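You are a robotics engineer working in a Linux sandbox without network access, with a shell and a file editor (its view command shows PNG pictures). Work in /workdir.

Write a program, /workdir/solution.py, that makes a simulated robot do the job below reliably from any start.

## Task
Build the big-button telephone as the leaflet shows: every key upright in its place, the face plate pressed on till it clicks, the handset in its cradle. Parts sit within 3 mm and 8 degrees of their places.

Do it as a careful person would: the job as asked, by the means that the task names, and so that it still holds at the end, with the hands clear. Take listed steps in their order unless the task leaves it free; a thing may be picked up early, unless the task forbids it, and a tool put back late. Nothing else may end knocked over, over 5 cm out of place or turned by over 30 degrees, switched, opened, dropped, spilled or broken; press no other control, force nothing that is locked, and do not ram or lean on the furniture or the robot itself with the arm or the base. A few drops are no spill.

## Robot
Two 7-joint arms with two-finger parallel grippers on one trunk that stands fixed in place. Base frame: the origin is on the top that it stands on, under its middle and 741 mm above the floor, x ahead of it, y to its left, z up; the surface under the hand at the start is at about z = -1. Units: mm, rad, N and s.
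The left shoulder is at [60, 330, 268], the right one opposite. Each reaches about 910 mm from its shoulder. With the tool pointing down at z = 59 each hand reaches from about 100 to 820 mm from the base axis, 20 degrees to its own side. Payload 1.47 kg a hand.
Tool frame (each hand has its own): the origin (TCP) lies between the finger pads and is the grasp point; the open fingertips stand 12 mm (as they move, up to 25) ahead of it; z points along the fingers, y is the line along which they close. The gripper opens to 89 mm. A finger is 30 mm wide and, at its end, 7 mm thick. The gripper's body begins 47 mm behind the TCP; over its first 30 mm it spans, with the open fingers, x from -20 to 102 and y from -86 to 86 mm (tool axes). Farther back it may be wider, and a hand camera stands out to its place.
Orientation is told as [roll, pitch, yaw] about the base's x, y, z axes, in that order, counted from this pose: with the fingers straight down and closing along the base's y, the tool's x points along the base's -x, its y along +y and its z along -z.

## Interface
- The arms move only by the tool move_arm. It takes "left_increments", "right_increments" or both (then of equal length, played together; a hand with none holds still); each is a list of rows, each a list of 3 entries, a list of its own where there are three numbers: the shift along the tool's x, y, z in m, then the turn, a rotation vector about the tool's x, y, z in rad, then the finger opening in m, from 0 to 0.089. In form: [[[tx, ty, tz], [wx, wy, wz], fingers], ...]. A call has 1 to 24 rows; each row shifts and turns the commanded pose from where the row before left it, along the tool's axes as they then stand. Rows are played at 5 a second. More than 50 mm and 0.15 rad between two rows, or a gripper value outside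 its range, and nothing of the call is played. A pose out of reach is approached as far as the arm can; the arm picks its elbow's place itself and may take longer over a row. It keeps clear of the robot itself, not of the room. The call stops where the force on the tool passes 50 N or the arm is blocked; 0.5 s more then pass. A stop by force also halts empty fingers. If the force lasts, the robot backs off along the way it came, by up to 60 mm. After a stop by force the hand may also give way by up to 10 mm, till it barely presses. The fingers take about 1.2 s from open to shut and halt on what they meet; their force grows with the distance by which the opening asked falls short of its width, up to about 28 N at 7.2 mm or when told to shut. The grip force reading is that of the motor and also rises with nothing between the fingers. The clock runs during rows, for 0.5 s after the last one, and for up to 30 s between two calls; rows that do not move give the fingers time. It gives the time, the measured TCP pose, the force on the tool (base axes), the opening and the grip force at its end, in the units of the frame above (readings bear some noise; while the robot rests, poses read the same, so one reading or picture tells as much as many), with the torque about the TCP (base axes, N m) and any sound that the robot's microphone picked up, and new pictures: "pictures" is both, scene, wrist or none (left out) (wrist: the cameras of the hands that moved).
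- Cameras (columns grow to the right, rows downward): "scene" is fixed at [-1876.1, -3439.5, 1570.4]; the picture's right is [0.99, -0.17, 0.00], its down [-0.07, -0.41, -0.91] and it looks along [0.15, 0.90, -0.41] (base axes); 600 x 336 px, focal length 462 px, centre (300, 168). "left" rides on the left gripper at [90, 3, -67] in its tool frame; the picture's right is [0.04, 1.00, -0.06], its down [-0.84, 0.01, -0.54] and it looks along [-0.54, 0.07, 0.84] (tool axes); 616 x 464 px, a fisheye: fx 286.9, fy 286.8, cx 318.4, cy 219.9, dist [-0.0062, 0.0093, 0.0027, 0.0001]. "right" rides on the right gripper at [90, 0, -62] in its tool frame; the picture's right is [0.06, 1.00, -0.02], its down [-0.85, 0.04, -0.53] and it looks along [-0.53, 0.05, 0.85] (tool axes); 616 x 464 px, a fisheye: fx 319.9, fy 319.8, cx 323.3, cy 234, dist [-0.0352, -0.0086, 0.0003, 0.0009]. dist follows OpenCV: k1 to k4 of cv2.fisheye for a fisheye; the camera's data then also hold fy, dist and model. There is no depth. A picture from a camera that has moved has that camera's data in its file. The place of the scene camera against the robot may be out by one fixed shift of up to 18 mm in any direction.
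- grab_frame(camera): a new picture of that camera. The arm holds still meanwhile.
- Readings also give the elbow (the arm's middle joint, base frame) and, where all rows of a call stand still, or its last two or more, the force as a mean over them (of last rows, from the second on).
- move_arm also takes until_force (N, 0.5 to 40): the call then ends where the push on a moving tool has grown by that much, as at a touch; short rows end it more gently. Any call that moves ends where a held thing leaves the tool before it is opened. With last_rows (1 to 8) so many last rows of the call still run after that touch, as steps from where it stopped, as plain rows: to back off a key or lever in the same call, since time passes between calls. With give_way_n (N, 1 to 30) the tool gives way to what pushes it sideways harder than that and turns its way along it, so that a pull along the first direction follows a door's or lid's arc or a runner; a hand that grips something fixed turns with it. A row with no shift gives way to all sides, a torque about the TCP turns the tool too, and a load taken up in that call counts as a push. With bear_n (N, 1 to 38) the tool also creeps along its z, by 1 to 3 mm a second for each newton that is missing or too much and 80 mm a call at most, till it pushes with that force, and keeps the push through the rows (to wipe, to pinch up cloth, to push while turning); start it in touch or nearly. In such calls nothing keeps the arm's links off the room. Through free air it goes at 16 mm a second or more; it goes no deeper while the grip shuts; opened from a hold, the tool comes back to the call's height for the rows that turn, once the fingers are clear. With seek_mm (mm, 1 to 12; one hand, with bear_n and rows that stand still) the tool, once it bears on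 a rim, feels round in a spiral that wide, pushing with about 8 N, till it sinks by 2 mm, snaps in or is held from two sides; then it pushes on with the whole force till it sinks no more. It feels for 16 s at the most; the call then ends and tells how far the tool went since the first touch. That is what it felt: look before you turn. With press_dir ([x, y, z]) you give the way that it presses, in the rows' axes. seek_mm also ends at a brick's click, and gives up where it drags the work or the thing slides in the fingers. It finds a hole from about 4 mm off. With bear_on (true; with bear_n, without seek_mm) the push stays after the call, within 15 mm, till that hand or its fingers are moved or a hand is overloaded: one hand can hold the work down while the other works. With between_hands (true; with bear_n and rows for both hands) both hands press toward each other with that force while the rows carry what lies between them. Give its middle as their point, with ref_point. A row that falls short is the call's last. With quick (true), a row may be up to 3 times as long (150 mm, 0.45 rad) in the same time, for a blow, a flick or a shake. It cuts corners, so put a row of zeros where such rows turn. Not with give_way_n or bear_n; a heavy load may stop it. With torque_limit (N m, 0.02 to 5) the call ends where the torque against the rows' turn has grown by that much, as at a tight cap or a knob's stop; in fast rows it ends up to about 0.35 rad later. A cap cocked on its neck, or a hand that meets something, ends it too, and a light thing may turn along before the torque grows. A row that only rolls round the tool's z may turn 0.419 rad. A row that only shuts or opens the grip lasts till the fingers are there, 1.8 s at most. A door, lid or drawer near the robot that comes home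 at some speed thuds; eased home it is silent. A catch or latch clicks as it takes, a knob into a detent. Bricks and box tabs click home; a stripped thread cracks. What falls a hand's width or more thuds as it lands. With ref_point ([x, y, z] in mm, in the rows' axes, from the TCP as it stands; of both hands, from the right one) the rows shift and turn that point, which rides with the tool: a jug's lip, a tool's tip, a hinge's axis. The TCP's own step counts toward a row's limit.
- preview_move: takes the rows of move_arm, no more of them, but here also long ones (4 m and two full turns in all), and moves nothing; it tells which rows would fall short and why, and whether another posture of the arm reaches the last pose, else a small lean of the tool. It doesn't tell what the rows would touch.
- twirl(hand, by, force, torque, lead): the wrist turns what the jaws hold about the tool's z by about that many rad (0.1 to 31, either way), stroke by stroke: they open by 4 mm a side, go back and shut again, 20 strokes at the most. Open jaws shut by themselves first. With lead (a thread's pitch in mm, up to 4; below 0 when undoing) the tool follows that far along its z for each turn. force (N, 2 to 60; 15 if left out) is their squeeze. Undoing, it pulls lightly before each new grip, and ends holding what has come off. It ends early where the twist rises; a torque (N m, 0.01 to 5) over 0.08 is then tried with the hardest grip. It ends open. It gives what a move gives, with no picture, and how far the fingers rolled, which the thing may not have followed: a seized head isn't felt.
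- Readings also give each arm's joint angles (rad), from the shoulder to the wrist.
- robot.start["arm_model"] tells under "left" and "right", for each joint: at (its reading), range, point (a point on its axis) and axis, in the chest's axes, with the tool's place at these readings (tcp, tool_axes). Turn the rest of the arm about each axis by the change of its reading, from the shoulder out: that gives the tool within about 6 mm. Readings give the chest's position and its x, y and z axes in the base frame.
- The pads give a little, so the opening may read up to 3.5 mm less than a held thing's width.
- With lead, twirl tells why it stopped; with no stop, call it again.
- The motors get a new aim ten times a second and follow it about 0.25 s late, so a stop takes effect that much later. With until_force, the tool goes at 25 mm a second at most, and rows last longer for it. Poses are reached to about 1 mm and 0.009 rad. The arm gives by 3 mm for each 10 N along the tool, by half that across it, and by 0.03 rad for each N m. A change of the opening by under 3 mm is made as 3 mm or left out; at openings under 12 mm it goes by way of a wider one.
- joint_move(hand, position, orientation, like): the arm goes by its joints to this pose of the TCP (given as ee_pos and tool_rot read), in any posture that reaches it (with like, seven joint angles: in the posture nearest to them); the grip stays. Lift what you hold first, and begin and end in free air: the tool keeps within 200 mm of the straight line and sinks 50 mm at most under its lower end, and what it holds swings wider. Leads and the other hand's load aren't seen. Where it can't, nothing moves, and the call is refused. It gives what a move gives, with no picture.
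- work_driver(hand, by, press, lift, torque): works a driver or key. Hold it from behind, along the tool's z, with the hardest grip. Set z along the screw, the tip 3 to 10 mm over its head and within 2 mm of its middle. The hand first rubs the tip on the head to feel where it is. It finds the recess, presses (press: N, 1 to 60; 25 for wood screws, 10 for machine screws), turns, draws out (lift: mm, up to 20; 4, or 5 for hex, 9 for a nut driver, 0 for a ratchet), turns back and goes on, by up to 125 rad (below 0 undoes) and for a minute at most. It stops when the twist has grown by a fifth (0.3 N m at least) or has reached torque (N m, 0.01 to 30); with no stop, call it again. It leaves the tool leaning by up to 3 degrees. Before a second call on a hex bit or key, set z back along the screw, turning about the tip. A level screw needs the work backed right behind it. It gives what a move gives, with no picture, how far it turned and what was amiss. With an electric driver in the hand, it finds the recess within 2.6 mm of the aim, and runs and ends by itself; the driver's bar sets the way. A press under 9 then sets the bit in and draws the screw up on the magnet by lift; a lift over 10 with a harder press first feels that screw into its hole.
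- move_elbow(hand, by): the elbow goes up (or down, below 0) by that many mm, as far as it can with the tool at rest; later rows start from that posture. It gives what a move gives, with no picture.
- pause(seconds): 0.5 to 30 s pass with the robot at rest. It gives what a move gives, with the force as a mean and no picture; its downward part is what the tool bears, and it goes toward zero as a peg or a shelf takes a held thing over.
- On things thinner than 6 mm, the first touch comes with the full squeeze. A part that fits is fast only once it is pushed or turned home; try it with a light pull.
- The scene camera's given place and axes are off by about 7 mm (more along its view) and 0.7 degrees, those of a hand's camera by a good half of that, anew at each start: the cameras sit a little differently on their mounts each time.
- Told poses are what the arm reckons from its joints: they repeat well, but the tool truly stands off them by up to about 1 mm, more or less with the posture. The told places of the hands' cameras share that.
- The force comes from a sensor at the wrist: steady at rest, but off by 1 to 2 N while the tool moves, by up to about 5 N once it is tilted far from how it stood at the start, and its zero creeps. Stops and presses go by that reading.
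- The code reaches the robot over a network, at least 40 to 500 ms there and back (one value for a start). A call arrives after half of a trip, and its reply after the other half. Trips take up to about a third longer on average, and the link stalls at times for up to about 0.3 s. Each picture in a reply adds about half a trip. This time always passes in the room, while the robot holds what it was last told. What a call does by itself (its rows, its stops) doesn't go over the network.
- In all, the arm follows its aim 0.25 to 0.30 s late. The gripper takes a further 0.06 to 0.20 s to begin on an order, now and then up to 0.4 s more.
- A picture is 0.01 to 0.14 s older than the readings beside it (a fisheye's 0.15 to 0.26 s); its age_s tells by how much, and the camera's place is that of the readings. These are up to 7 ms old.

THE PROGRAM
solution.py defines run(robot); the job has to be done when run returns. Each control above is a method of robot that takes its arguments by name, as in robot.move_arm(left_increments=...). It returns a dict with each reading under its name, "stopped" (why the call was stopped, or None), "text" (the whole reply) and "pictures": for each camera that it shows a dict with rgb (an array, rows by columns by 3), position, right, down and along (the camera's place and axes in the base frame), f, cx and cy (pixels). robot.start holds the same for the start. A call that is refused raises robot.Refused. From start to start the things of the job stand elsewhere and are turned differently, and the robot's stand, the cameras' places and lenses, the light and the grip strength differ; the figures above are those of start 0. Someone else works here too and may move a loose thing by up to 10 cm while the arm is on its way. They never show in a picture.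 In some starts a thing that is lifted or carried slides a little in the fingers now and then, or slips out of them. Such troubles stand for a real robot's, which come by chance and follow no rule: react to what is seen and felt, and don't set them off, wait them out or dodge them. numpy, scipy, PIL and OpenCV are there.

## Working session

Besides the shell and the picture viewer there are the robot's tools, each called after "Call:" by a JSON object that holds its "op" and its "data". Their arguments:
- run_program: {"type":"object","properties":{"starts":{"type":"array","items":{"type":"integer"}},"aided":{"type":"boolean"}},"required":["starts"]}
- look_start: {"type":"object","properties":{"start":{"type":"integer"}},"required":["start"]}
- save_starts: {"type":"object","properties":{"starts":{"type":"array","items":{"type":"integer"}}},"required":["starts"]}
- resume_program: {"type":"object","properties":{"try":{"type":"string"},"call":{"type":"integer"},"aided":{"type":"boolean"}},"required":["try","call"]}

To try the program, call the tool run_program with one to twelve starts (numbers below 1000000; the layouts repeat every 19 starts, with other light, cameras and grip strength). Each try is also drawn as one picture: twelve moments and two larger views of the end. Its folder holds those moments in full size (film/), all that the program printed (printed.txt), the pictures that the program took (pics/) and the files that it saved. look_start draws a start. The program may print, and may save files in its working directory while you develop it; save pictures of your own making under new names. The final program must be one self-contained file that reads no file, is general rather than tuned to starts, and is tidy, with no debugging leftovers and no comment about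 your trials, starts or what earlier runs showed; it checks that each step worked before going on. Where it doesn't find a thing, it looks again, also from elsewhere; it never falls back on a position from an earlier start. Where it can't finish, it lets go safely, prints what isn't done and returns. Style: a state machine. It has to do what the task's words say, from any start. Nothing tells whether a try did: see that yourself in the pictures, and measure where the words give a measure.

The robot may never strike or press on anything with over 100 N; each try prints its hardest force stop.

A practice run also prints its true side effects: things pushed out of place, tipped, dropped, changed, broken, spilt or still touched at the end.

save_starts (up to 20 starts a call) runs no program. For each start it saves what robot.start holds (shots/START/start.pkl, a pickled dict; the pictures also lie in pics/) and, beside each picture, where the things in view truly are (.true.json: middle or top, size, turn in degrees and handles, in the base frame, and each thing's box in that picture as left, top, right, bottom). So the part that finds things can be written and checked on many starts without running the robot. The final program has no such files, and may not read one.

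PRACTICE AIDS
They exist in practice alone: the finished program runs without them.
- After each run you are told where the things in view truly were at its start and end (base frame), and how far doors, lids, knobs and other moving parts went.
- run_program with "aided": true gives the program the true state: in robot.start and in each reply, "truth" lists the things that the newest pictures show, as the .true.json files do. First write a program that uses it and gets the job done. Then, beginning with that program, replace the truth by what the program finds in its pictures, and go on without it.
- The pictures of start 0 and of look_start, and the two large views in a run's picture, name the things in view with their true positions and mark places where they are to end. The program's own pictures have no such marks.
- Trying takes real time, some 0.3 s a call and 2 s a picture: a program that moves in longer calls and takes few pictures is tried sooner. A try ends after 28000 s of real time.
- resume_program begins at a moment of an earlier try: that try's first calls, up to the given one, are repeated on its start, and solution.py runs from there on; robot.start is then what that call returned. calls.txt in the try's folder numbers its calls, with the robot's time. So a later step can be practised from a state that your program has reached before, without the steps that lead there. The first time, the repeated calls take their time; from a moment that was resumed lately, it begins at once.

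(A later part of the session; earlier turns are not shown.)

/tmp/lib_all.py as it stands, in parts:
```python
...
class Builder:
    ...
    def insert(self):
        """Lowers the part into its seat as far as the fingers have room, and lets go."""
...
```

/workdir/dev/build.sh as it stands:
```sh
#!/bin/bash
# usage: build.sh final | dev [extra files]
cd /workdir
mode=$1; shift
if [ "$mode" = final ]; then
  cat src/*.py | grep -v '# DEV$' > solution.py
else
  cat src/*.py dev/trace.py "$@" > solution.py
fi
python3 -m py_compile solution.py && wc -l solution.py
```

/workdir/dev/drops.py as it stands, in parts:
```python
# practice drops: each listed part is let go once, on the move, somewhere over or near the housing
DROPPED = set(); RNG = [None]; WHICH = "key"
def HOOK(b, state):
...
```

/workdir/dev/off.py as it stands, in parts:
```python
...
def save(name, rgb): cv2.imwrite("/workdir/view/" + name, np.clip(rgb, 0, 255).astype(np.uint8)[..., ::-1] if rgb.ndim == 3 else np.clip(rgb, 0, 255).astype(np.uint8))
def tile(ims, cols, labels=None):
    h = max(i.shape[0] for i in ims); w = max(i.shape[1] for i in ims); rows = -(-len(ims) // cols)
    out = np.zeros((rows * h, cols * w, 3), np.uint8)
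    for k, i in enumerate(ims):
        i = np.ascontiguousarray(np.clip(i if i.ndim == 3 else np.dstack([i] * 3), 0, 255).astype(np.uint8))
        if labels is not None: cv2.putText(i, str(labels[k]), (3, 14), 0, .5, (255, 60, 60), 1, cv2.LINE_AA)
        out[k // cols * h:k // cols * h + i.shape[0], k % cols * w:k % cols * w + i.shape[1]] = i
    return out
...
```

View /workdir/view/a.png

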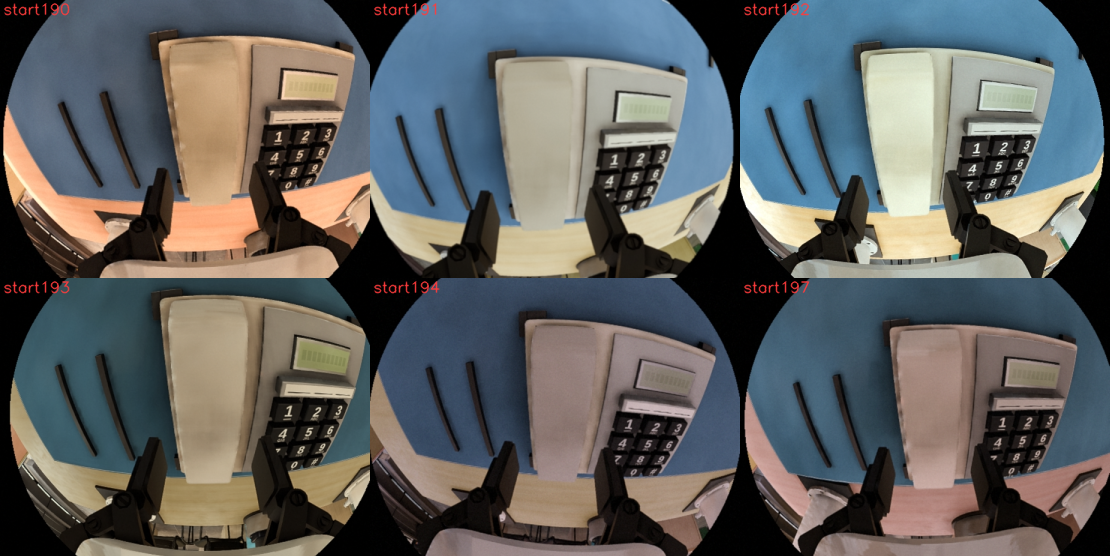

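View /workdir/runs/029_start194/film.png

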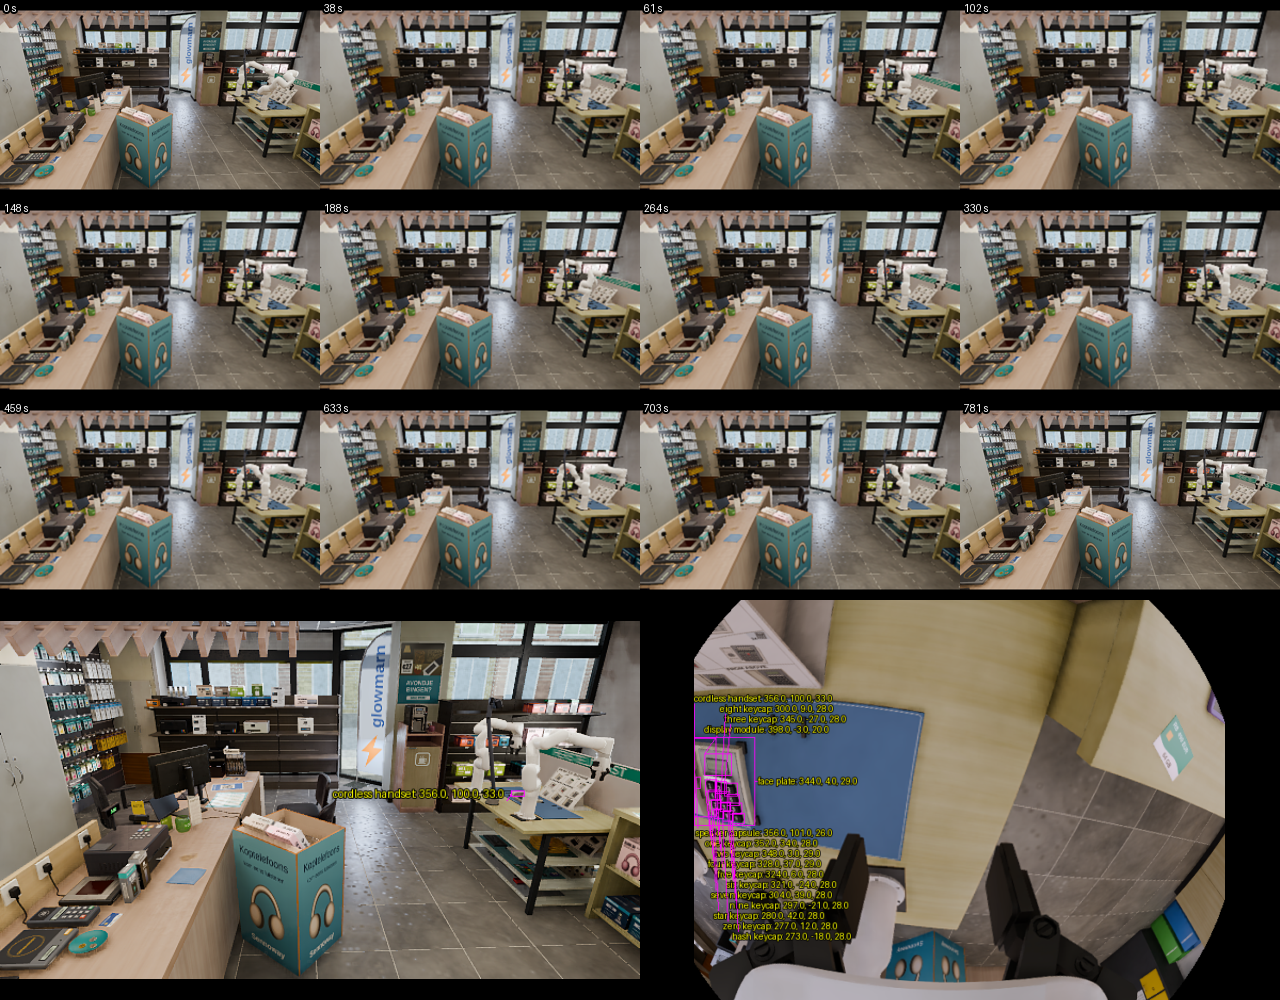

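```bash
cd /workdir && cat dev/off.py | head -50; ls runs/029_start193/pics | tail -12; grep -n -A32 "^class Handset" src/45_parts.py
```

```text
"""offline loading of the library and saved views"""
import glob, pickle, os, sys, time
_src = "".join(open(f).read() for f in sorted(glob.glob("/workdir/src/*.py")))
open("/tmp/lib_all.py", "w").write(_src)
exec(compile(_src, "/tmp/lib_all.py", "exec"))
np.set_printoptions(precision=2, suppress=True, linewidth=220)
def trace(*a): print("   ", *a)
def trace_view(v): return v
class FakeArm(Arm):
    def __init__(self, side):
        self.side = side; self.mount_error = Pose(); self.outward = 1 if side == "left" else -1
        self.shoulder = np.array([60., 330 * self.outward, 268.])
    pose = None; width = None
def load(run, numbers=None, final_mount=True):
    if not os.path.isdir(run): run = glob.glob(f"/workdir/runs/{run}")[0]
    arms = {s: FakeArm(s) for s in ("left", "right")}; views = {}
    for f in sorted(glob.glob(run + "/w*.pkl")):
        if numbers is not None and min(numbers) > 8 and int(f[-7:-4]) not in numbers: continue
        n = int(f[-7:-4]); d = pickle.load(open(f, "rb")); a = arms[d["side"]]
        a.mount_error = Pose(*d["mount"])
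        if numbers is not None and n not in numbers: continue
        pic = dict(d["picture"], rgb=cv2.imdecode(d["png"], 1))
        a.reply = {"pictures": {a.side: pic}}; a.pose = Pose(*d["tool"]); a.width = d["width"]
        v = View(a); v.truth = d["truth"]; v.raw = pic["rgb"]; v.number = n; v.time = d["time"]; views[n] = v
        a.camera_in_tool = a.pose.inverse() @ v.told
    return views
def save(name, rgb): cv2.imwrite("/workdir/view/" + name, np.clip(rgb, 0, 255).astype(np.uint8)[..., ::-1] if rgb.ndim == 3 else np.clip(rgb, 0, 255).astype(np.uint8))
def tile(ims, cols, labels=None):
    h = max(i.shape[0] for i in ims); w = max(i.shape[1] for i in ims); rows = -(-len(ims) // cols)
    out = np.zeros((rows * h, cols * w, 3), np.uint8)
    for k, i in enumerate(ims):
        i = np.ascontiguousarray(np.clip(i if i.ndim == 3 else np.dstack([i] * 3), 0, 255).astype(np.uint8))
        if labels is not None: cv2.putText(i, str(labels[k]), (3, 14), 0, .5, (255, 60, 60), 1, cv2.LINE_AA)
        out[k // cols * h:k // cols * h + i.shape[0], k % cols * w:k % cols * w + i.shape[1]] = i
    return out
def crop(v, point, half, zoom, marks=()):
    c = v.project(np.array(point, float)); M = np.array([[zoom, 0, zoom * (half - c[0])], [0, zoom, zoom * (half - c[1])]])
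    im = cv2.warpAffine(v.raw, M, (int(2 * half * zoom),) * 2, flags=cv2.INTER_CUBIC)
    for k, pts in enumerate(marks):
        for p in v.project(np.asarray(pts, float).reshape(-1, 3)) @ M[:, :2].T + M[:, 2]:
            cv2.circle(im, tuple((p * 16).astype(int).tolist()), 16, [(255, 0, 0), (255, 255, 0), (0, 255, 255), (255, 0, 255)][k % 4], -1, cv2.LINE_AA, 4)
    return im
def true_pose(t): return Pose(t["centre"], spin(np.radians(t["yaw"])))
def ruled(v, P, hx, hy, sp, s=1.0, gain=1.0, every=10):
    """rectified picture in frame P (y up) with nominal-scale ticks"""
    im = np.ascontiguousarray(np.clip(v.colours(plane_grid(P, hx * s, hy * s, sp * s))[::-1] * gain, 0, 255).astype(np.uint8))
    h, w = im.shape[:2]
    for x in range(-int(hx // every) * every, int(hx) + 1, every):
        for y in range(-int(hy // every) * every, int(hy) + 1, every):
            cv2.circle(im, (int(round((w - 1) / 2 + x / sp)), int(round((h - 1) / 2 - y / sp))), 2 if x % 50 == 0 and y % 50 == 0 else 1, (255, 255, 0) if x == 0 or y == 0 else (255, 0, 0), -1)
563_left.json
563_left.png
581_left.json
581_left.png
583_left.json
583_left.png
587_left.json
587_left.png
593_left.json
593_left.png
598_left.json
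598_left.png
201:class Handset(Part):
202-    SIZE, FACE, WEIGHT = (46.0, 178.0, 40.0), 34.0, 1.5
203-    SEAT, ENTRY = Housing.SPEAKER_RING - 7.7 * UP, 7.7
204-    GRIPS, GRIP_LEVEL = [(np.pi / 2, 0.0, y, 46.0) for y in (0.0, -20.0, 20.0)], 20.0
205-    HOVER = (-70.0, 0.0, 30.0)
206-    PALE, CERTAIN, TINTS = True, 0.9, ((-0.22, 0.12), (-0.15, 0.35))
207-    CORE = np.array([(x, end * y, z) for x in (-21, 21) for end in (-1, 1)
208-                     for y, z in ((0.5, 38.0), (73.0, 34.0), (87.0, 22.0), (86.0, 2.0))])
209-
210-    def edges(self, eye):
211-        edges = outline_edges(self.CORE, 2.0, eye, ANY_CHANGE, 3.0)
212-        return edges[(edges[:, 2] > 15) | (abs(edges[:, 1]) > 46)]
213-
214-
215-LEGENDS = """\
216-                   |                   |        ..         |          ...      |                   |                   |
217-       .+++:       |      .:+++:.      |      :++++:.      |         .+++:     |    .:++:++++:     |       :::::.      |
218-     .:####:       |     :+#####+:     |    .+######+.     |        .+###:     |    .########+     |     .:#####+.     |
219-    .+#####:       |    .+##+++##+.    |    :###+:+##+     |        :####:     |    .##++++++:     |     :###++##:     |
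220-    .##:+##:       |    :##+. .+##.    |    :##:  :##+.    |       .#####:     |    :##+           |    .+#+. .+#:     |
221-    .:. +##:       |    .:+:   +##:    |    .::.  .##+.    |      .+#++##:     |    :##:           |    :##:   ..      |
222-        +##:       |          .+##.    |        ..:##+     |      :##::##:     |    :##+:++:.      |    :##:.::.       |
223-        +##:       |         .+##+.    |       :+###+.     |     .##: :##:     |    :#######+:     |    +##+####+.     |
224-        +##:       |        .+##+.     |       :###+:      |    .+#+. :##:     |    :###++###+.    |    +####+###+.    |
225-        +##:       |       .+##+:      |       .:++##+     |    :##.  :##:     |    :++:. .+##:    |    +##+..:+##.    |
226-        +##:       |      :+##+.       |          .+##.    |   .+#+:::+##+:.   |           +##:    |    :##:   +##:    |
227-        +##:       |     :+##:.        |    :::    +##:    |   :###########:   |     ..    :##:    |    :##:   +##:    |
228-        +##:       |    .+##:.         |   .+##:  .+##:    |   .++++++####+.   |    +#+.  .+##:    |    :##+. .+##:    |
229-    ..::+##:::.    |    :###+:++::.    |    :###+++##+.    |    ......+##:.    |    +##+::+##+.    |    .+##+:+##+.    |
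230-    :#########+    |    +#########:    |    .+######+:     |          :##:     |    .+######+:     |     .+######:     |
231-    .+##+##+##+    |    :+++++++++:    |      :++++:.      |          :++:     |     .:+##++.      |      .++##+:      |
232-      .. ......    |     ..........    |        ...        |           ..      |       ....        |        ...        |
233-                   |    :: .::. .::.   |   .::..::..:::.   |    .:::... ...    |    .:.......      |  .:..:.:....::.   |
```

```bash
cd /workdir && cat > /tmp/hs.py <<'EOF'
import sys; sys.path.insert(0, "/workdir/dev")
from off import *
ims, labels = [], []
for s in (192, 193, 194, 197):
    d = f"/workdir/runs/029_start{s}"
    fs = sorted(glob.glob(d + "/pics/*.png"), key=lambda f: int(os.path.basename(f).split("_")[0]))[-4:]
    for f in (fs[0], fs[1], fs[3]):
        im = cv2.imread(f)[..., ::-1]
        ims.append(cv2.resize(im, None, fx=.75, fy=.75, interpolation=cv2.INTER_AREA)); labels.append(f"{s} {os.path.basename(f)}")
save("a.png", tile(ims, 3, labels))
EOF
python3 /tmp/hs.py
```

```text
(no output)
```

View /workdir/view/a.png

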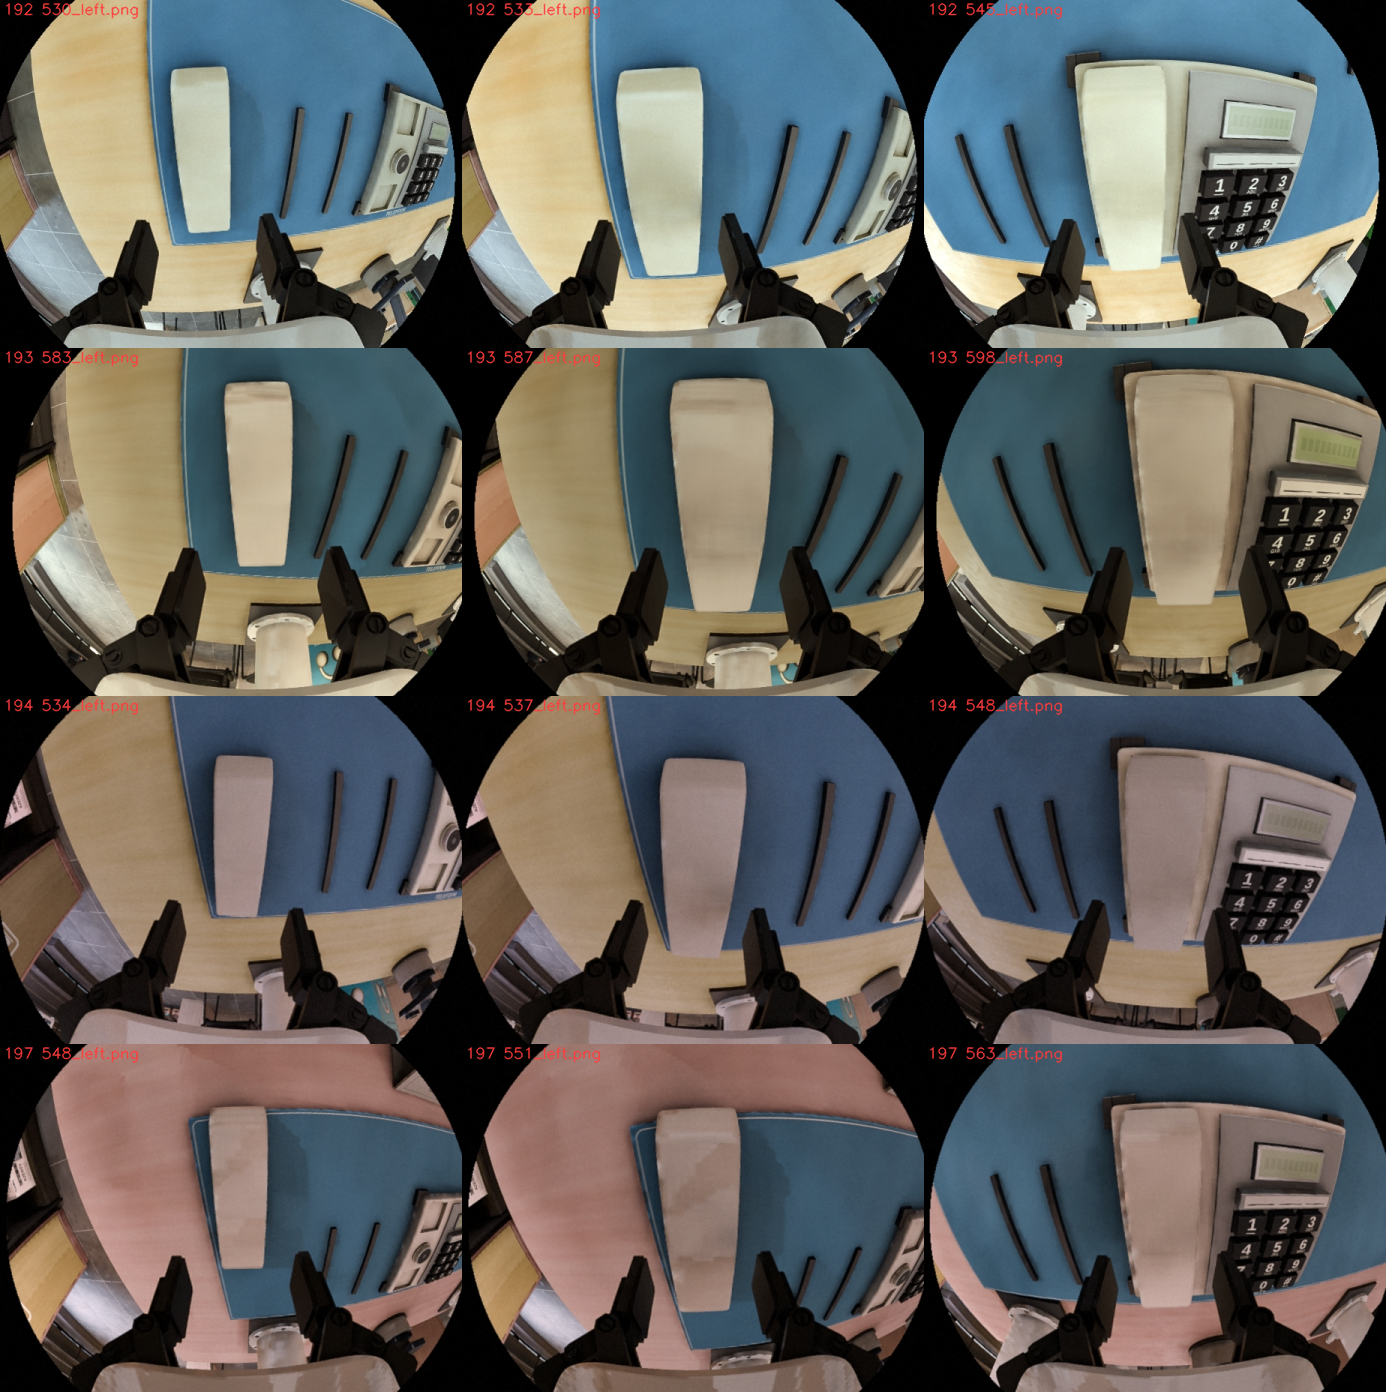

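```bash
cd /workdir && sed -e 's/WHICH = "key"$/WHICH = "(?!key)"/' dev/drops.py > dev/drops_big.py && head -4 dev/drops_big.py && dev/build.sh dev dev/drops_big.py; cat dev/summ.py | head -30
```

```text
# practice drops: each listed part is let go once, on the move, somewhere over or near the housing
DROPPED = set(); RNG = [None]; WHICH = "(?!key)"
def HOOK(b, state):
2139 solution.py
"""summ.py RUNGLOB : one compact block a run"""
import sys; sys.path.insert(0, "/workdir/dev")
from off import *
short = lambda n: n[-1] if n.startswith("key") else n[:4]
for d in sorted(glob.glob("/workdir/runs/" + sys.argv[1])):
    run = os.path.basename(d); text = open(d + "/log.txt").read()
    S = steps(run) if os.path.exists(d + "/states.txt") else []
    last = re.findall(r"## .*", text)[-1]
    print("==", run, last[3:], "| felt", " ".join("%.1f" % float(x) for x in re.findall(r"deck felt (\S+)", text)), "| cal", *re.findall(r"(?:CAL|leaflet) (\S+)", text), "| previews", text.count("preview"),
          "| seeks", "".join(short(s["name"]) + " " for s in S if "after seek" in "".join(s["lines"])), "| aside", *[short(s["name"]) for s in S if s["state"] == "set_aside"])
    odd = []
    for s in S:
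        L = "\n".join(s["lines"])
        for m in re.finditer(r"hold (\S+) d \[(.*?)\] deg \[(.*?)\]", L):
            dd, a = np.array(m[2].split(), float), np.array(m[3].split(), float)
            if float(m[1]) < .68 or norm(dd) > 2.2 or abs(a).max() > 4: odd.append("%s hold %s %s %.0f" % (short(s["name"]), m[1], dd.round(1), a[1]))
        for m in re.finditer(r"    (pick|inspect|refit|check) (\d\S+)", L):
            if float(m[2]) < (.45 if m[1] == "check" and s["name"][0] == "c" else .68): odd.append("%s %s %s" % (short(s["name"]), m[1], m[2]))
    if odd: print("    odd:", "; ".join(odd)[:330])
    for l, n in collections.Counter(l[:130] for l in text.splitlines() if re.match(r"[a-zA-Z]", l) and not l.startswith("Not done")).items(): print("    !", l, "x%d" % n if n > 1 else "")
    for m in set(re.findall(r"heard: ([^']*)", text)) - {"snap"}: print("    heard", m)
    if os.path.exists(d + "/end.pkl") and S:
        T = pickle.load(open(d + "/end.pkl", "rb"))["truth"]
        if "Not done" in text: print("    NOT DONE")
        elif "telephone base" in T:
            B, _ = bench_of(S[-1]["snap"]); worst = []
            for p in B.parts:
                t = T.get(TRUE_NAME[p.name])
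                if t: 
                    e = B.seat(p).local(np.array(t["centre"])) - p.size * (0, 0, .5); yaw = min(abs(wrap(np.radians(t["yaw"]) - B.housing.pose.yaw - y)) for y in p.TURNS) * (len(p.TURNS) < 3)
```

Call:
{"op": "run_program", "data": {"starts": [46,47,48,49,51,52], "aided": true}}

```text
start 46: the program ran to its end; ended at 601 s after 191 calls; force stops 0; side effects: none; picture: runs/030_start46/film.png
truly, at the start (base frame, mm): telephone circuit board middle [445.0, -142.0, 17.0], turned 110.0 degrees; display module middle [387.0, -373.0, 15.0], turned -4.0 degrees; speaker capsule middle [505.0, 292.0, 11.0], turned 37.0 degrees; one keycap middle [260.0, -343.0, 13.0], turned 109.0 degrees; two keycap middle [474.0, 49.0, 13.0], turned 23.0 degrees; three keycap middle [195.0, -178.0, 13.0], turned -33.0 degrees; four keycap middle [343.0, -83.0, 13.0], turned -151.0 degrees; five keycap middle [312.0, -307.0, 13.0], turned 166.0 degrees; seven keycap middle [420.0, -329.0, 13.0], turned 65.0 degrees; eight keycap middle [458.0, -35.0, 13.0], turned 71.0 degrees; star keycap middle [217.0, -282.0, 13.0], turned -31.0 degrees; zero keycap middle [475.0, 110.0, 13.0], turned -8.0 degrees; hash keycap middle [163.0, -220.0, 5.0], turned 111.0 degrees; cordless handset middle [386.0, 417.0, 26.0], turned -104.0 degrees; face plate middle [342.0, 273.0, 21.0], turned -93.0 degrees; telephone leaflet middle [652.0, 18.0, 124.0], turned -96.0 degrees
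truly, at the end (base frame, mm): telephone circuit board middle [389.0, 36.0, 20.0], turned -95.0 degrees; display module middle [387.0, -373.0, 15.0], turned -4.0 degrees; speaker capsule middle [505.0, 292.0, 11.0], turned 37.0 degrees; one keycap middle [260.0, -343.0, 13.0], turned 109.0 degrees; two keycap middle [474.0, 49.0, 13.0], turned 23.0 degrees; three keycap middle [195.0, -178.0, 13.0], turned -33.0 degrees; four keycap middle [343.0, -83.0, 13.0], turned -151.0 degrees; five keycap middle [312.0, -307.0, 13.0], turned 166.0 degrees; seven keycap middle [420.0, -329.0, 13.0], turned 65.0 degrees; eight keycap middle [458.0, -35.0, 13.0], turned 71.0 degrees; nine keycap middle [82.0, -44.0, 5.0], turned 111.0 degrees; star keycap middle [217.0, -282.0, 13.0], turned -31.0 degrees; zero keycap middle [475.0, 110.0, 13.0], turned -8.0 degrees; hash keycap middle [163.0, -220.0, 5.0], turned 111.0 degrees; cordless handset middle [386.0, 417.0, 26.0], turned -104.0 degrees; face plate middle [342.0, 273.0, 21.0], turned -93.0 degrees

start 47: the program ran to its end; ended at 819 s after 249 calls; force stops 0; side effects: none; picture: runs/030_start47/film.png
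truly, at the start (base frame, mm): telephone circuit board middle [450.0, -131.0, 11.0], turned 82.0 degrees; display module middle [440.0, -241.0, 8.0], turned 128.0 degrees; speaker capsule middle [497.0, 305.0, 5.0], turned -159.0 degrees; one keycap middle [517.0, -387.0, -1.0], turned -155.0 degrees; two keycap middle [241.0, -309.0, 6.0], turned -114.0 degrees; three keycap middle [453.0, 4.0, 6.0], turned -14.0 degrees; four keycap middle [88.0, -193.0, -1.0], turned -160.0 degrees; five keycap middle [183.0, -58.0, 6.0], turned -46.0 degrees; six keycap middle [280.0, -358.0, 6.0], turned 138.0 degrees; seven keycap middle [301.0, -157.0, 6.0], turned 116.0 degrees; eight keycap middle [366.0, -78.0, 6.0], turned -116.0 degrees; nine keycap middle [210.0, -165.0, 6.0], turned -54.0 degrees; star keycap middle [468.0, 74.0, 6.0], turned -129.0 degrees; zero keycap middle [89.0, -145.0, -1.0], turned -154.0 degrees; hash keycap middle [311.0, -326.0, 6.0], turned -39.0 degrees; cordless handset middle [296.0, 485.0, 16.0], turned -67.0 degrees
truly, at the end (base frame, mm): telephone circuit board middle [365.0, 46.0, 13.0], turned -90.0 degrees; display module middle [440.0, -241.0, 8.0], turned 128.0 degrees; speaker capsule middle [497.0, 305.0, 5.0], turned -159.0 degrees; one keycap middle [517.0, -387.0, -1.0], turned -155.0 degrees; two keycap middle [241.0, -309.0, 6.0], turned -114.0 degrees; three keycap middle [453.0, 4.0, 6.0], turned -14.0 degrees; four keycap middle [88.0, -193.0, -1.0], turned -160.0 degrees; five keycap middle [183.0, -58.0, 6.0], turned -46.0 degrees; six keycap middle [280.0, -358.0, 6.0], turned 138.0 degrees; seven keycap middle [301.0, -157.0, 6.0], turned 116.0 degrees; eight keycap middle [366.0, -78.0, 6.0], turned -116.0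 degrees; nine keycap middle [210.0, -165.0, 6.0], turned -54.0 degrees; star keycap middle [468.0, 74.0, 6.0], turned -129.0 degrees; hash keycap middle [311.0, -326.0, 6.0], turned -39.0 degrees; cordless handset middle [296.0, 485.0, 16.0], turned -67.0 degrees; face plate middle [296.0, 276.0, 14.0], turned -88.0 degrees

start 48: the program ran to its end; ended at 484 s after 206 calls; force stops 0; side effects: none; picture: runs/030_start48/film.png
truly, at the start (base frame, mm): telephone circuit board middle [487.0, -116.0, 13.0], turned 96.0 degrees; display module middle [353.0, -270.0, 10.0], turned -47.0 degrees; speaker capsule middle [502.0, 353.0, 7.0], turned -45.0 degrees; one keycap middle [336.0, -335.0, 9.0], turned -144.0 degrees; two keycap middle [506.0, 32.0, 9.0], turned 71.0 degrees; three keycap middle [376.0, -131.0, 9.0], turned 5.0 degrees; four keycap middle [266.0, -119.0, 9.0], turned -176.0 degrees; five keycap middle [552.0, -250.0, 1.0], turned -175.0 degrees; six keycap middle [269.0, -159.0, 9.0], turned -103.0 degrees; seven keycap middle [292.0, -335.0, 9.0], turned 151.0 degrees; eight keycap middle [478.0, 91.0, 9.0], turned 16.0 degrees; nine keycap middle [292.0, -79.0, 9.0], turned 146.0 degrees; star keycap middle [362.0, -66.0, 9.0], turned 95.0 degrees; zero keycap middle [198.0, -125.0, 6.0], turned -147.0 degrees; hash keycap middle [241.0, -289.0, 9.0], turned -42.0 degrees; cordless handset middle [414.0, 438.0, 22.0], turned -92.0 degrees
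truly, at the end (base frame, mm): telephone circuit board middle [396.0, 79.0, 16.0], turned -89.0 degrees; display module middle [353.0, -270.0, 10.0], turned -47.0 degrees; speaker capsule middle [372.0, 241.0, 12.0], turned 75.0 degrees; one keycap middle [336.0, -335.0, 9.0], turned -144.0 degrees; two keycap middle [506.0, 32.0, 9.0], turned 71.0 degrees; three keycap middle [376.0, -131.0, 9.0], turned 5.0 degrees; four keycap middle [266.0, -119.0, 9.0], turned -176.0 degrees; five keycap middle [552.0, -250.0, 1.0], turned -175.0 degrees; six keycap middle [269.0, -159.0, 9.0], turned -103.0 degrees; seven keycap middle [292.0, -335.0, 9.0], turned 151.0 degrees; eight keycap middle [478.0, 91.0, 9.0], turned 16.0 degrees; nine keycap middle [292.0, -79.0, 9.0], turned 146.0 degrees; star keycap middle [362.0, -66.0, 9.0], turned 95.0 degrees; zero keycap middle [198.0, -125.0, 6.0], turned -147.0 degrees; hash keycap middle [241.0, -289.0, 9.0], turned -42.0 degrees; cordless handset middle [414.0, 438.0, 22.0], turned -92.0 degrees

start 49: the program ran to its end; ended at 345 s after 125 calls; force stops 0; side effects: none; picture: runs/030_start49/film.png
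truly, at the start (base frame, mm): telephone circuit board middle [437.0, -189.0, 11.0], turned -98.0 degrees; display module middle [356.0, -283.0, 8.0], turned 164.0 degrees; speaker capsule middle [481.0, 294.0, 5.0], turned -105.0 degrees; one keycap middle [268.0, -378.0, 7.0], turned 56.0 degrees; two keycap middle [195.0, -192.0, 7.0], turned 66.0 degrees; three keycap middle [273.0, -105.0, 7.0], turned 53.0 degrees; four keycap middle [478.0, 16.0, 7.0], turned -140.0 degrees; five keycap middle [505.0, -262.0, 4.0], turned -141.0 degrees; six keycap middle [284.0, -153.0, 7.0], turned 129.0 degrees; seven keycap middle [397.0, -390.0, 7.0], turned 113.0 degrees; eight keycap middle [258.0, -245.0, 7.0], turned -60.0 degrees; nine keycap middle [329.0, -182.0, 7.0], turned 151.0 degrees; star keycap middle [476.0, -45.0, 7.0], turned -73.0 degrees; zero keycap middle [192.0, -393.0, 7.0], turned 120.0 degrees; hash keycap middle [184.0, -318.0, 7.0], turned -135.0 degrees; cordless handset middle [317.0, 374.0, 20.0], turned -77.0 degrees
truly, at the end (base frame, mm): telephone circuit board middle [364.0, 12.0, 14.0], turned -91.0 degrees; display module middle [356.0, -283.0, 8.0], turned 164.0 degrees; speaker capsule middle [481.0, 294.0, 5.0], turned -105.0 degrees; one keycap middle [269.0, -378.0, 7.0], turned 56.0 degrees; two keycap middle [195.0, -192.0, 7.0], turned 66.0 degrees; three keycap middle [273.0, -105.0, 7.0], turned 53.0 degrees; four keycap middle [478.0, 16.0, 7.0], turned -140.0 degrees; five keycap middle [505.0, -262.0, 4.0], turned -141.0 degrees; six keycap middle [284.0, -153.0, 7.0], turned 129.0 degrees; seven keycap middle [397.0, -390.0, 7.0], turned 113.0 degrees; eight keycap middle [258.0, -245.0, 7.0], turned -60.0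 degrees; nine keycap middle [329.0, -182.0, 7.0], turned 151.0 degrees; star keycap middle [476.0, -45.0, 7.0], turned -73.0 degrees; zero keycap middle [192.0, -393.0, 7.0], turned 120.0 degrees; hash keycap middle [184.0, -318.0, 7.0], turned -135.0 degrees; cordless handset middle [317.0, 374.0, 20.0], turned -77.0 degrees

start 51: the program ran to its end; ended at 410 s after 140 calls; force stops 0; side effects: none; picture: runs/030_start51/film.png
truly, at the start (base frame, mm): telephone circuit board middle [496.0, -189.0, 14.0], turned 88.0 degrees; display module middle [470.0, -320.0, 11.0], turned 108.0 degrees; speaker capsule middle [213.0, -321.0, 7.0], turned -26.0 degrees; one keycap middle [271.0, -307.0, 9.0], turned -14.0 degrees; two keycap middle [414.0, -153.0, 9.0], turned 33.0 degrees; three keycap middle [488.0, -57.0, 9.0], turned 77.0 degrees; four keycap middle [210.0, -382.0, 9.0], turned -149.0 degrees; five keycap middle [240.0, -143.0, 9.0], turned -36.0 degrees; six keycap middle [544.0, 278.0, 9.0], turned -180.0 degrees; seven keycap middle [453.0, -93.0, 9.0], turned -51.0 degrees; eight keycap middle [298.0, -386.0, 9.0], turned -143.0 degrees; nine keycap middle [425.0, -210.0, 9.0], turned 35.0 degrees; star keycap middle [437.0, -362.0, 9.0], turned 85.0 degrees; zero keycap middle [382.0, -181.0, 9.0], turned -130.0 degrees; hash keycap middle [286.0, -172.0, 9.0], turned -79.0 degrees; cordless handset middle [356.0, 381.0, 22.0], turned -88.0 degrees
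truly, at the end (base frame, mm): telephone circuit board middle [406.0, 8.0, 17.0], turned -92.0 degrees; display module middle [470.0, -320.0, 11.0], turned 108.0 degrees; speaker capsule middle [213.0, -321.0, 7.0], turned -26.0 degrees; one keycap middle [271.0, -307.0, 9.0], turned -14.0 degrees; two keycap middle [414.0, -153.0, 9.0], turned 33.0 degrees; three keycap middle [488.0, -57.0, 9.0], turned 77.0 degrees; four keycap middle [210.0, -382.0, 9.0], turned -149.0 degrees; five keycap middle [240.0, -143.0, 9.0], turned -36.0 degrees; six keycap middle [544.0, 278.0, 9.0], turned -180.0 degrees; seven keycap middle [453.0, -93.0, 9.0], turned -51.0 degrees; eight keycap middle [298.0, -386.0, 9.0], turned -143.0 degrees; nine keycap middle [425.0, -210.0, 9.0], turned 35.0 degrees; star keycap middle [437.0, -362.0, 9.0], turned 85.0 degrees; zero keycap middle [382.0, -181.0, 9.0], turned -130.0 degrees; hash keycap middle [286.0, -172.0, 9.0], turned -79.0 degrees; cordless handset middle [356.0, 381.0, 22.0], turned -88.0 degrees

start 52: the program ran to its end; ended at 1630 s after 769 calls; force stops 0; side effects: none; picture: runs/030_start52/film.png
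truly, at the start (base frame, mm): telephone circuit board middle [487.0, -168.0, 15.0], turned 34.0 degrees; display module middle [420.0, -377.0, 14.0], turned 0.0 degrees; speaker capsule middle [521.0, 324.0, 11.0], turned 82.0 degrees; one keycap middle [522.0, -373.0, 12.0], turned -87.0 degrees; two keycap middle [380.0, -67.0, 12.0], turned -29.0 degrees; three keycap middle [293.0, -229.0, 12.0], turned 78.0 degrees; four keycap middle [479.0, -14.0, 12.0], turned -148.0 degrees; five keycap middle [213.0, -18.0, 12.0], turned -38.0 degrees; six keycap middle [366.0, -155.0, 12.0], turned -4.0 degrees; seven keycap middle [261.0, -358.0, 12.0], turned 40.0 degrees; eight keycap middle [357.0, -369.0, 12.0], turned 109.0 degrees; nine keycap middle [484.0, 48.0, 12.0], turned 172.0 degrees; star keycap middle [221.0, -373.0, 12.0], turned 42.0 degrees; zero keycap middle [142.0, -171.0, 4.0], turned 89.0 degrees; hash keycap middle [214.0, -246.0, 12.0], turned 81.0 degrees; cordless handset middle [384.0, 466.0, 23.0], turned 177.0 degrees
truly, at the end (base frame, mm): display module middle [396.0, 33.0, 26.0], turned 88.0 degrees; speaker capsule middle [343.0, 138.0, 32.0], turned 66.0 degrees; one keycap middle [345.0, 67.0, 35.0], turned -92.0 degrees; two keycap middle [344.0, 34.0, 35.0], turned -92.0 degrees; three keycap middle [343.0, 2.0, 35.0], turned -92.0 degrees; four keycap middle [319.0, 67.0, 35.0], turned -92.0 degrees; five keycap middle [318.0, 35.0, 35.0], turned -92.0 degrees; six keycap middle [317.0, 3.0, 35.0], turned -92.0 degrees; seven keycap middle [294.0, 68.0, 35.0], turned -92.0 degrees; eight keycap middle [293.0, 37.0, 35.0], turned -92.0 degrees; nine keycap middle [292.0, 4.0, 35.0], turned -92.0 degrees; star keycap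 middle [268.0, 69.0, 35.0], turned -92.0 degrees; zero keycap middle [267.0, 37.0, 35.0], turned -92.0 degrees; hash keycap middle [266.0, 4.0, 35.0], turned -92.0 degrees; cordless handset middle [349.0, 202.0, 35.0], turned 89.0 degrees; face plate middle [339.0, 35.0, 36.0], turned -92.0 degrees
```

```bash
cd /workdir && cat dev/short.sh dev/brief.sh; for s in 46 47 48 49 51 52; do echo "=== $s"; grep -E "^[a-zA-Z]|DROP|GAVE" runs/030_start$s/log.txt | grep -v "^Not done" | cut -c1-190 | uniq -c; done
```

```text
#!/bin/bash
# short.sh RUN 'state part' lines [occ]: compact log segment
awk -v pat="## $2 t" -v n=$3 -v occ=${4:-1} 'index($0,pat)==1{c++} c>=occ{print}' /workdir/runs/$1/log.txt | sed -E 's/ +/ /g; s/ e \[[^]]*\]//; s/preview (.)[a-z]* hand would fall short: row [0-9, ]*\(row ([0-9]+): ([^;]*);.*/pv \1 row \2 \3/; s/ cpu .*//' | uniq -c | sed -E 's/^ *1 //' | head -$3 | cut -c1-${5:-170}
#!/bin/bash
# brief.sh RUN 'state part' lines [occ]: log segment without the moves
/workdir/dev/short.sh "$1" "$2" 100000 ${4:-1} 400 | grep -vE '^ *(mv|view|free|[0-9]+ +pv|pv|refit)' | sed -E "s/'name': '[a-z ]*', //; s/, 'size.*'yaw'/ yaw/; s/, 'box.*//" | head -$3 | cut -c1-${5:-150}
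=== 46
      1     DROP 0 circuit board [389.17  36.96  48.93] {'name': 'telephone circuit board', 'centre': [389.0, 36.0, 20.0], 'size': [103.0, 51.0, 9.0], 'yaw': -95.0, 'tilt': 0, 'foot_top_z': [15.0, 2
      1 circuit board, align: practice drop
      1 circuit board, search: not found
      2 circuit board, inspect: out of reach
      1 circuit board, search: not found
      1 GAVE UP circuit board
=== 47
      1     DROP 0 circuit board [365.85  45.91  41.88] {'name': 'telephone circuit board', 'centre': [365.0, 46.0, 13.0], 'size': [103.0, 50.0, 9.0], 'yaw': -90.0, 'tilt': 0, 'foot_top_z': [9.0, 18
      1 circuit board, align: practice drop
      3 circuit board, search: not found
      1 GAVE UP circuit board
=== 48
      1     DROP 1 circuit board [398.96  69.87  54.46] {'name': 'telephone circuit board', 'centre': [406.0, 57.0, 28.0], 'size': [106.0, 52.0, 10.0], 'yaw': -71.0, 'tilt': 0, 'foot_top_z': [23.0, 
      1 circuit board, align: practice drop
      1     DROP 1 speaker [339.56 179.74  53.98] {'name': 'speaker capsule', 'centre': [372.0, 241.0, 12.0], 'size': [35.0, 35.0, 11.0], 'yaw': 75.0, 'tilt': 160, 'foot_top_z': [0.0, 25.0]}
      1 speaker, align: practice drop
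      1 speaker, search: not found
      1 speaker, inspect: not where it was
      4 speaker, pick: it has moved
      1 GAVE UP speaker
=== 49
      1     DROP 3 circuit board [363.08  10.67  41.03] {'name': 'telephone circuit board', 'centre': [364.0, 12.0, 14.0], 'size': [105.0, 51.0, 10.0], 'yaw': -91.0, 'tilt': 0, 'foot_top_z': [9.0, 1
      1 circuit board, align: practice drop
      1 circuit board, search: not found
      5 circuit board, inspect: out of reach
      1 GAVE UP circuit board
=== 51
      1     DROP 3 circuit board [406.51   7.59  46.4 ] {'name': 'telephone circuit board', 'centre': [406.0, 8.0, 17.0], 'size': [109.0, 53.0, 10.0], 'yaw': -92.0, 'tilt': 0, 'foot_top_z': [12.0, 2
      1 circuit board, align: practice drop
      1 circuit board, search: not found
      5 circuit board, inspect: out of reach
      1 GAVE UP circuit board
=== 52
      1     DROP 0 circuit board [394.96  32.84  47.56] {'name': 'telephone circuit board', 'centre': [395.0, 25.0, 26.0], 'size': [108.0, 53.0, 10.0], 'yaw': -91.0, 'tilt': 7, 'foot_top_z': [15.0, 
      1 circuit board, align: practice drop
      1     DROP 3 speaker [342.72 137.27  48.61] {'name': 'speaker capsule', 'centre': [321.0, 119.0, 35.0], 'size': [35.0, 35.0, 11.0], 'yaw': 51.0, 'tilt': 10, 'foot_top_z': [26.0, 44.0]}
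      1 speaker, align: practice drop
      1     DROP 1 display [394.74  33.03  47.74] {'name': 'display module', 'centre': [399.0, 17.0, 34.0], 'size': [69.0, 27.0, 18.0], 'yaw': 85.0, 'tilt': 0, 'foot_top_z': [25.0, 43.0]}
      1 display, align: practice drop
      1 key 2, pick: it has moved
      1     DROP 2 face plate [427.35  10.77  60.02] {'name': 'face plate', 'centre': [428.0, 20.0, 38.0], 'size': [124.0, 179.0, 17.0], 'yaw': -94.0, 'tilt': 15, 'foot_top_z': [5.0, 70.0]}
      1 face plate, align: practice drop
      1     DROP 0 handset [344.53 208.79  56.33] {'name': 'cordless handset', 'centre': [349.0, 202.0, 35.0], 'size': [47.0, 181.0, 41.0], 'yaw': 89.0, 'tilt': 55, 'foot_top_z': [4.0, 66.0]}
      1 handset, align: practice drop
      1 handset, search: not found
      1 handset, inspect: not where it was
      1 handset, search: not found
      1 handset, inspect: out of reach
      1 GAVE UP handset
```

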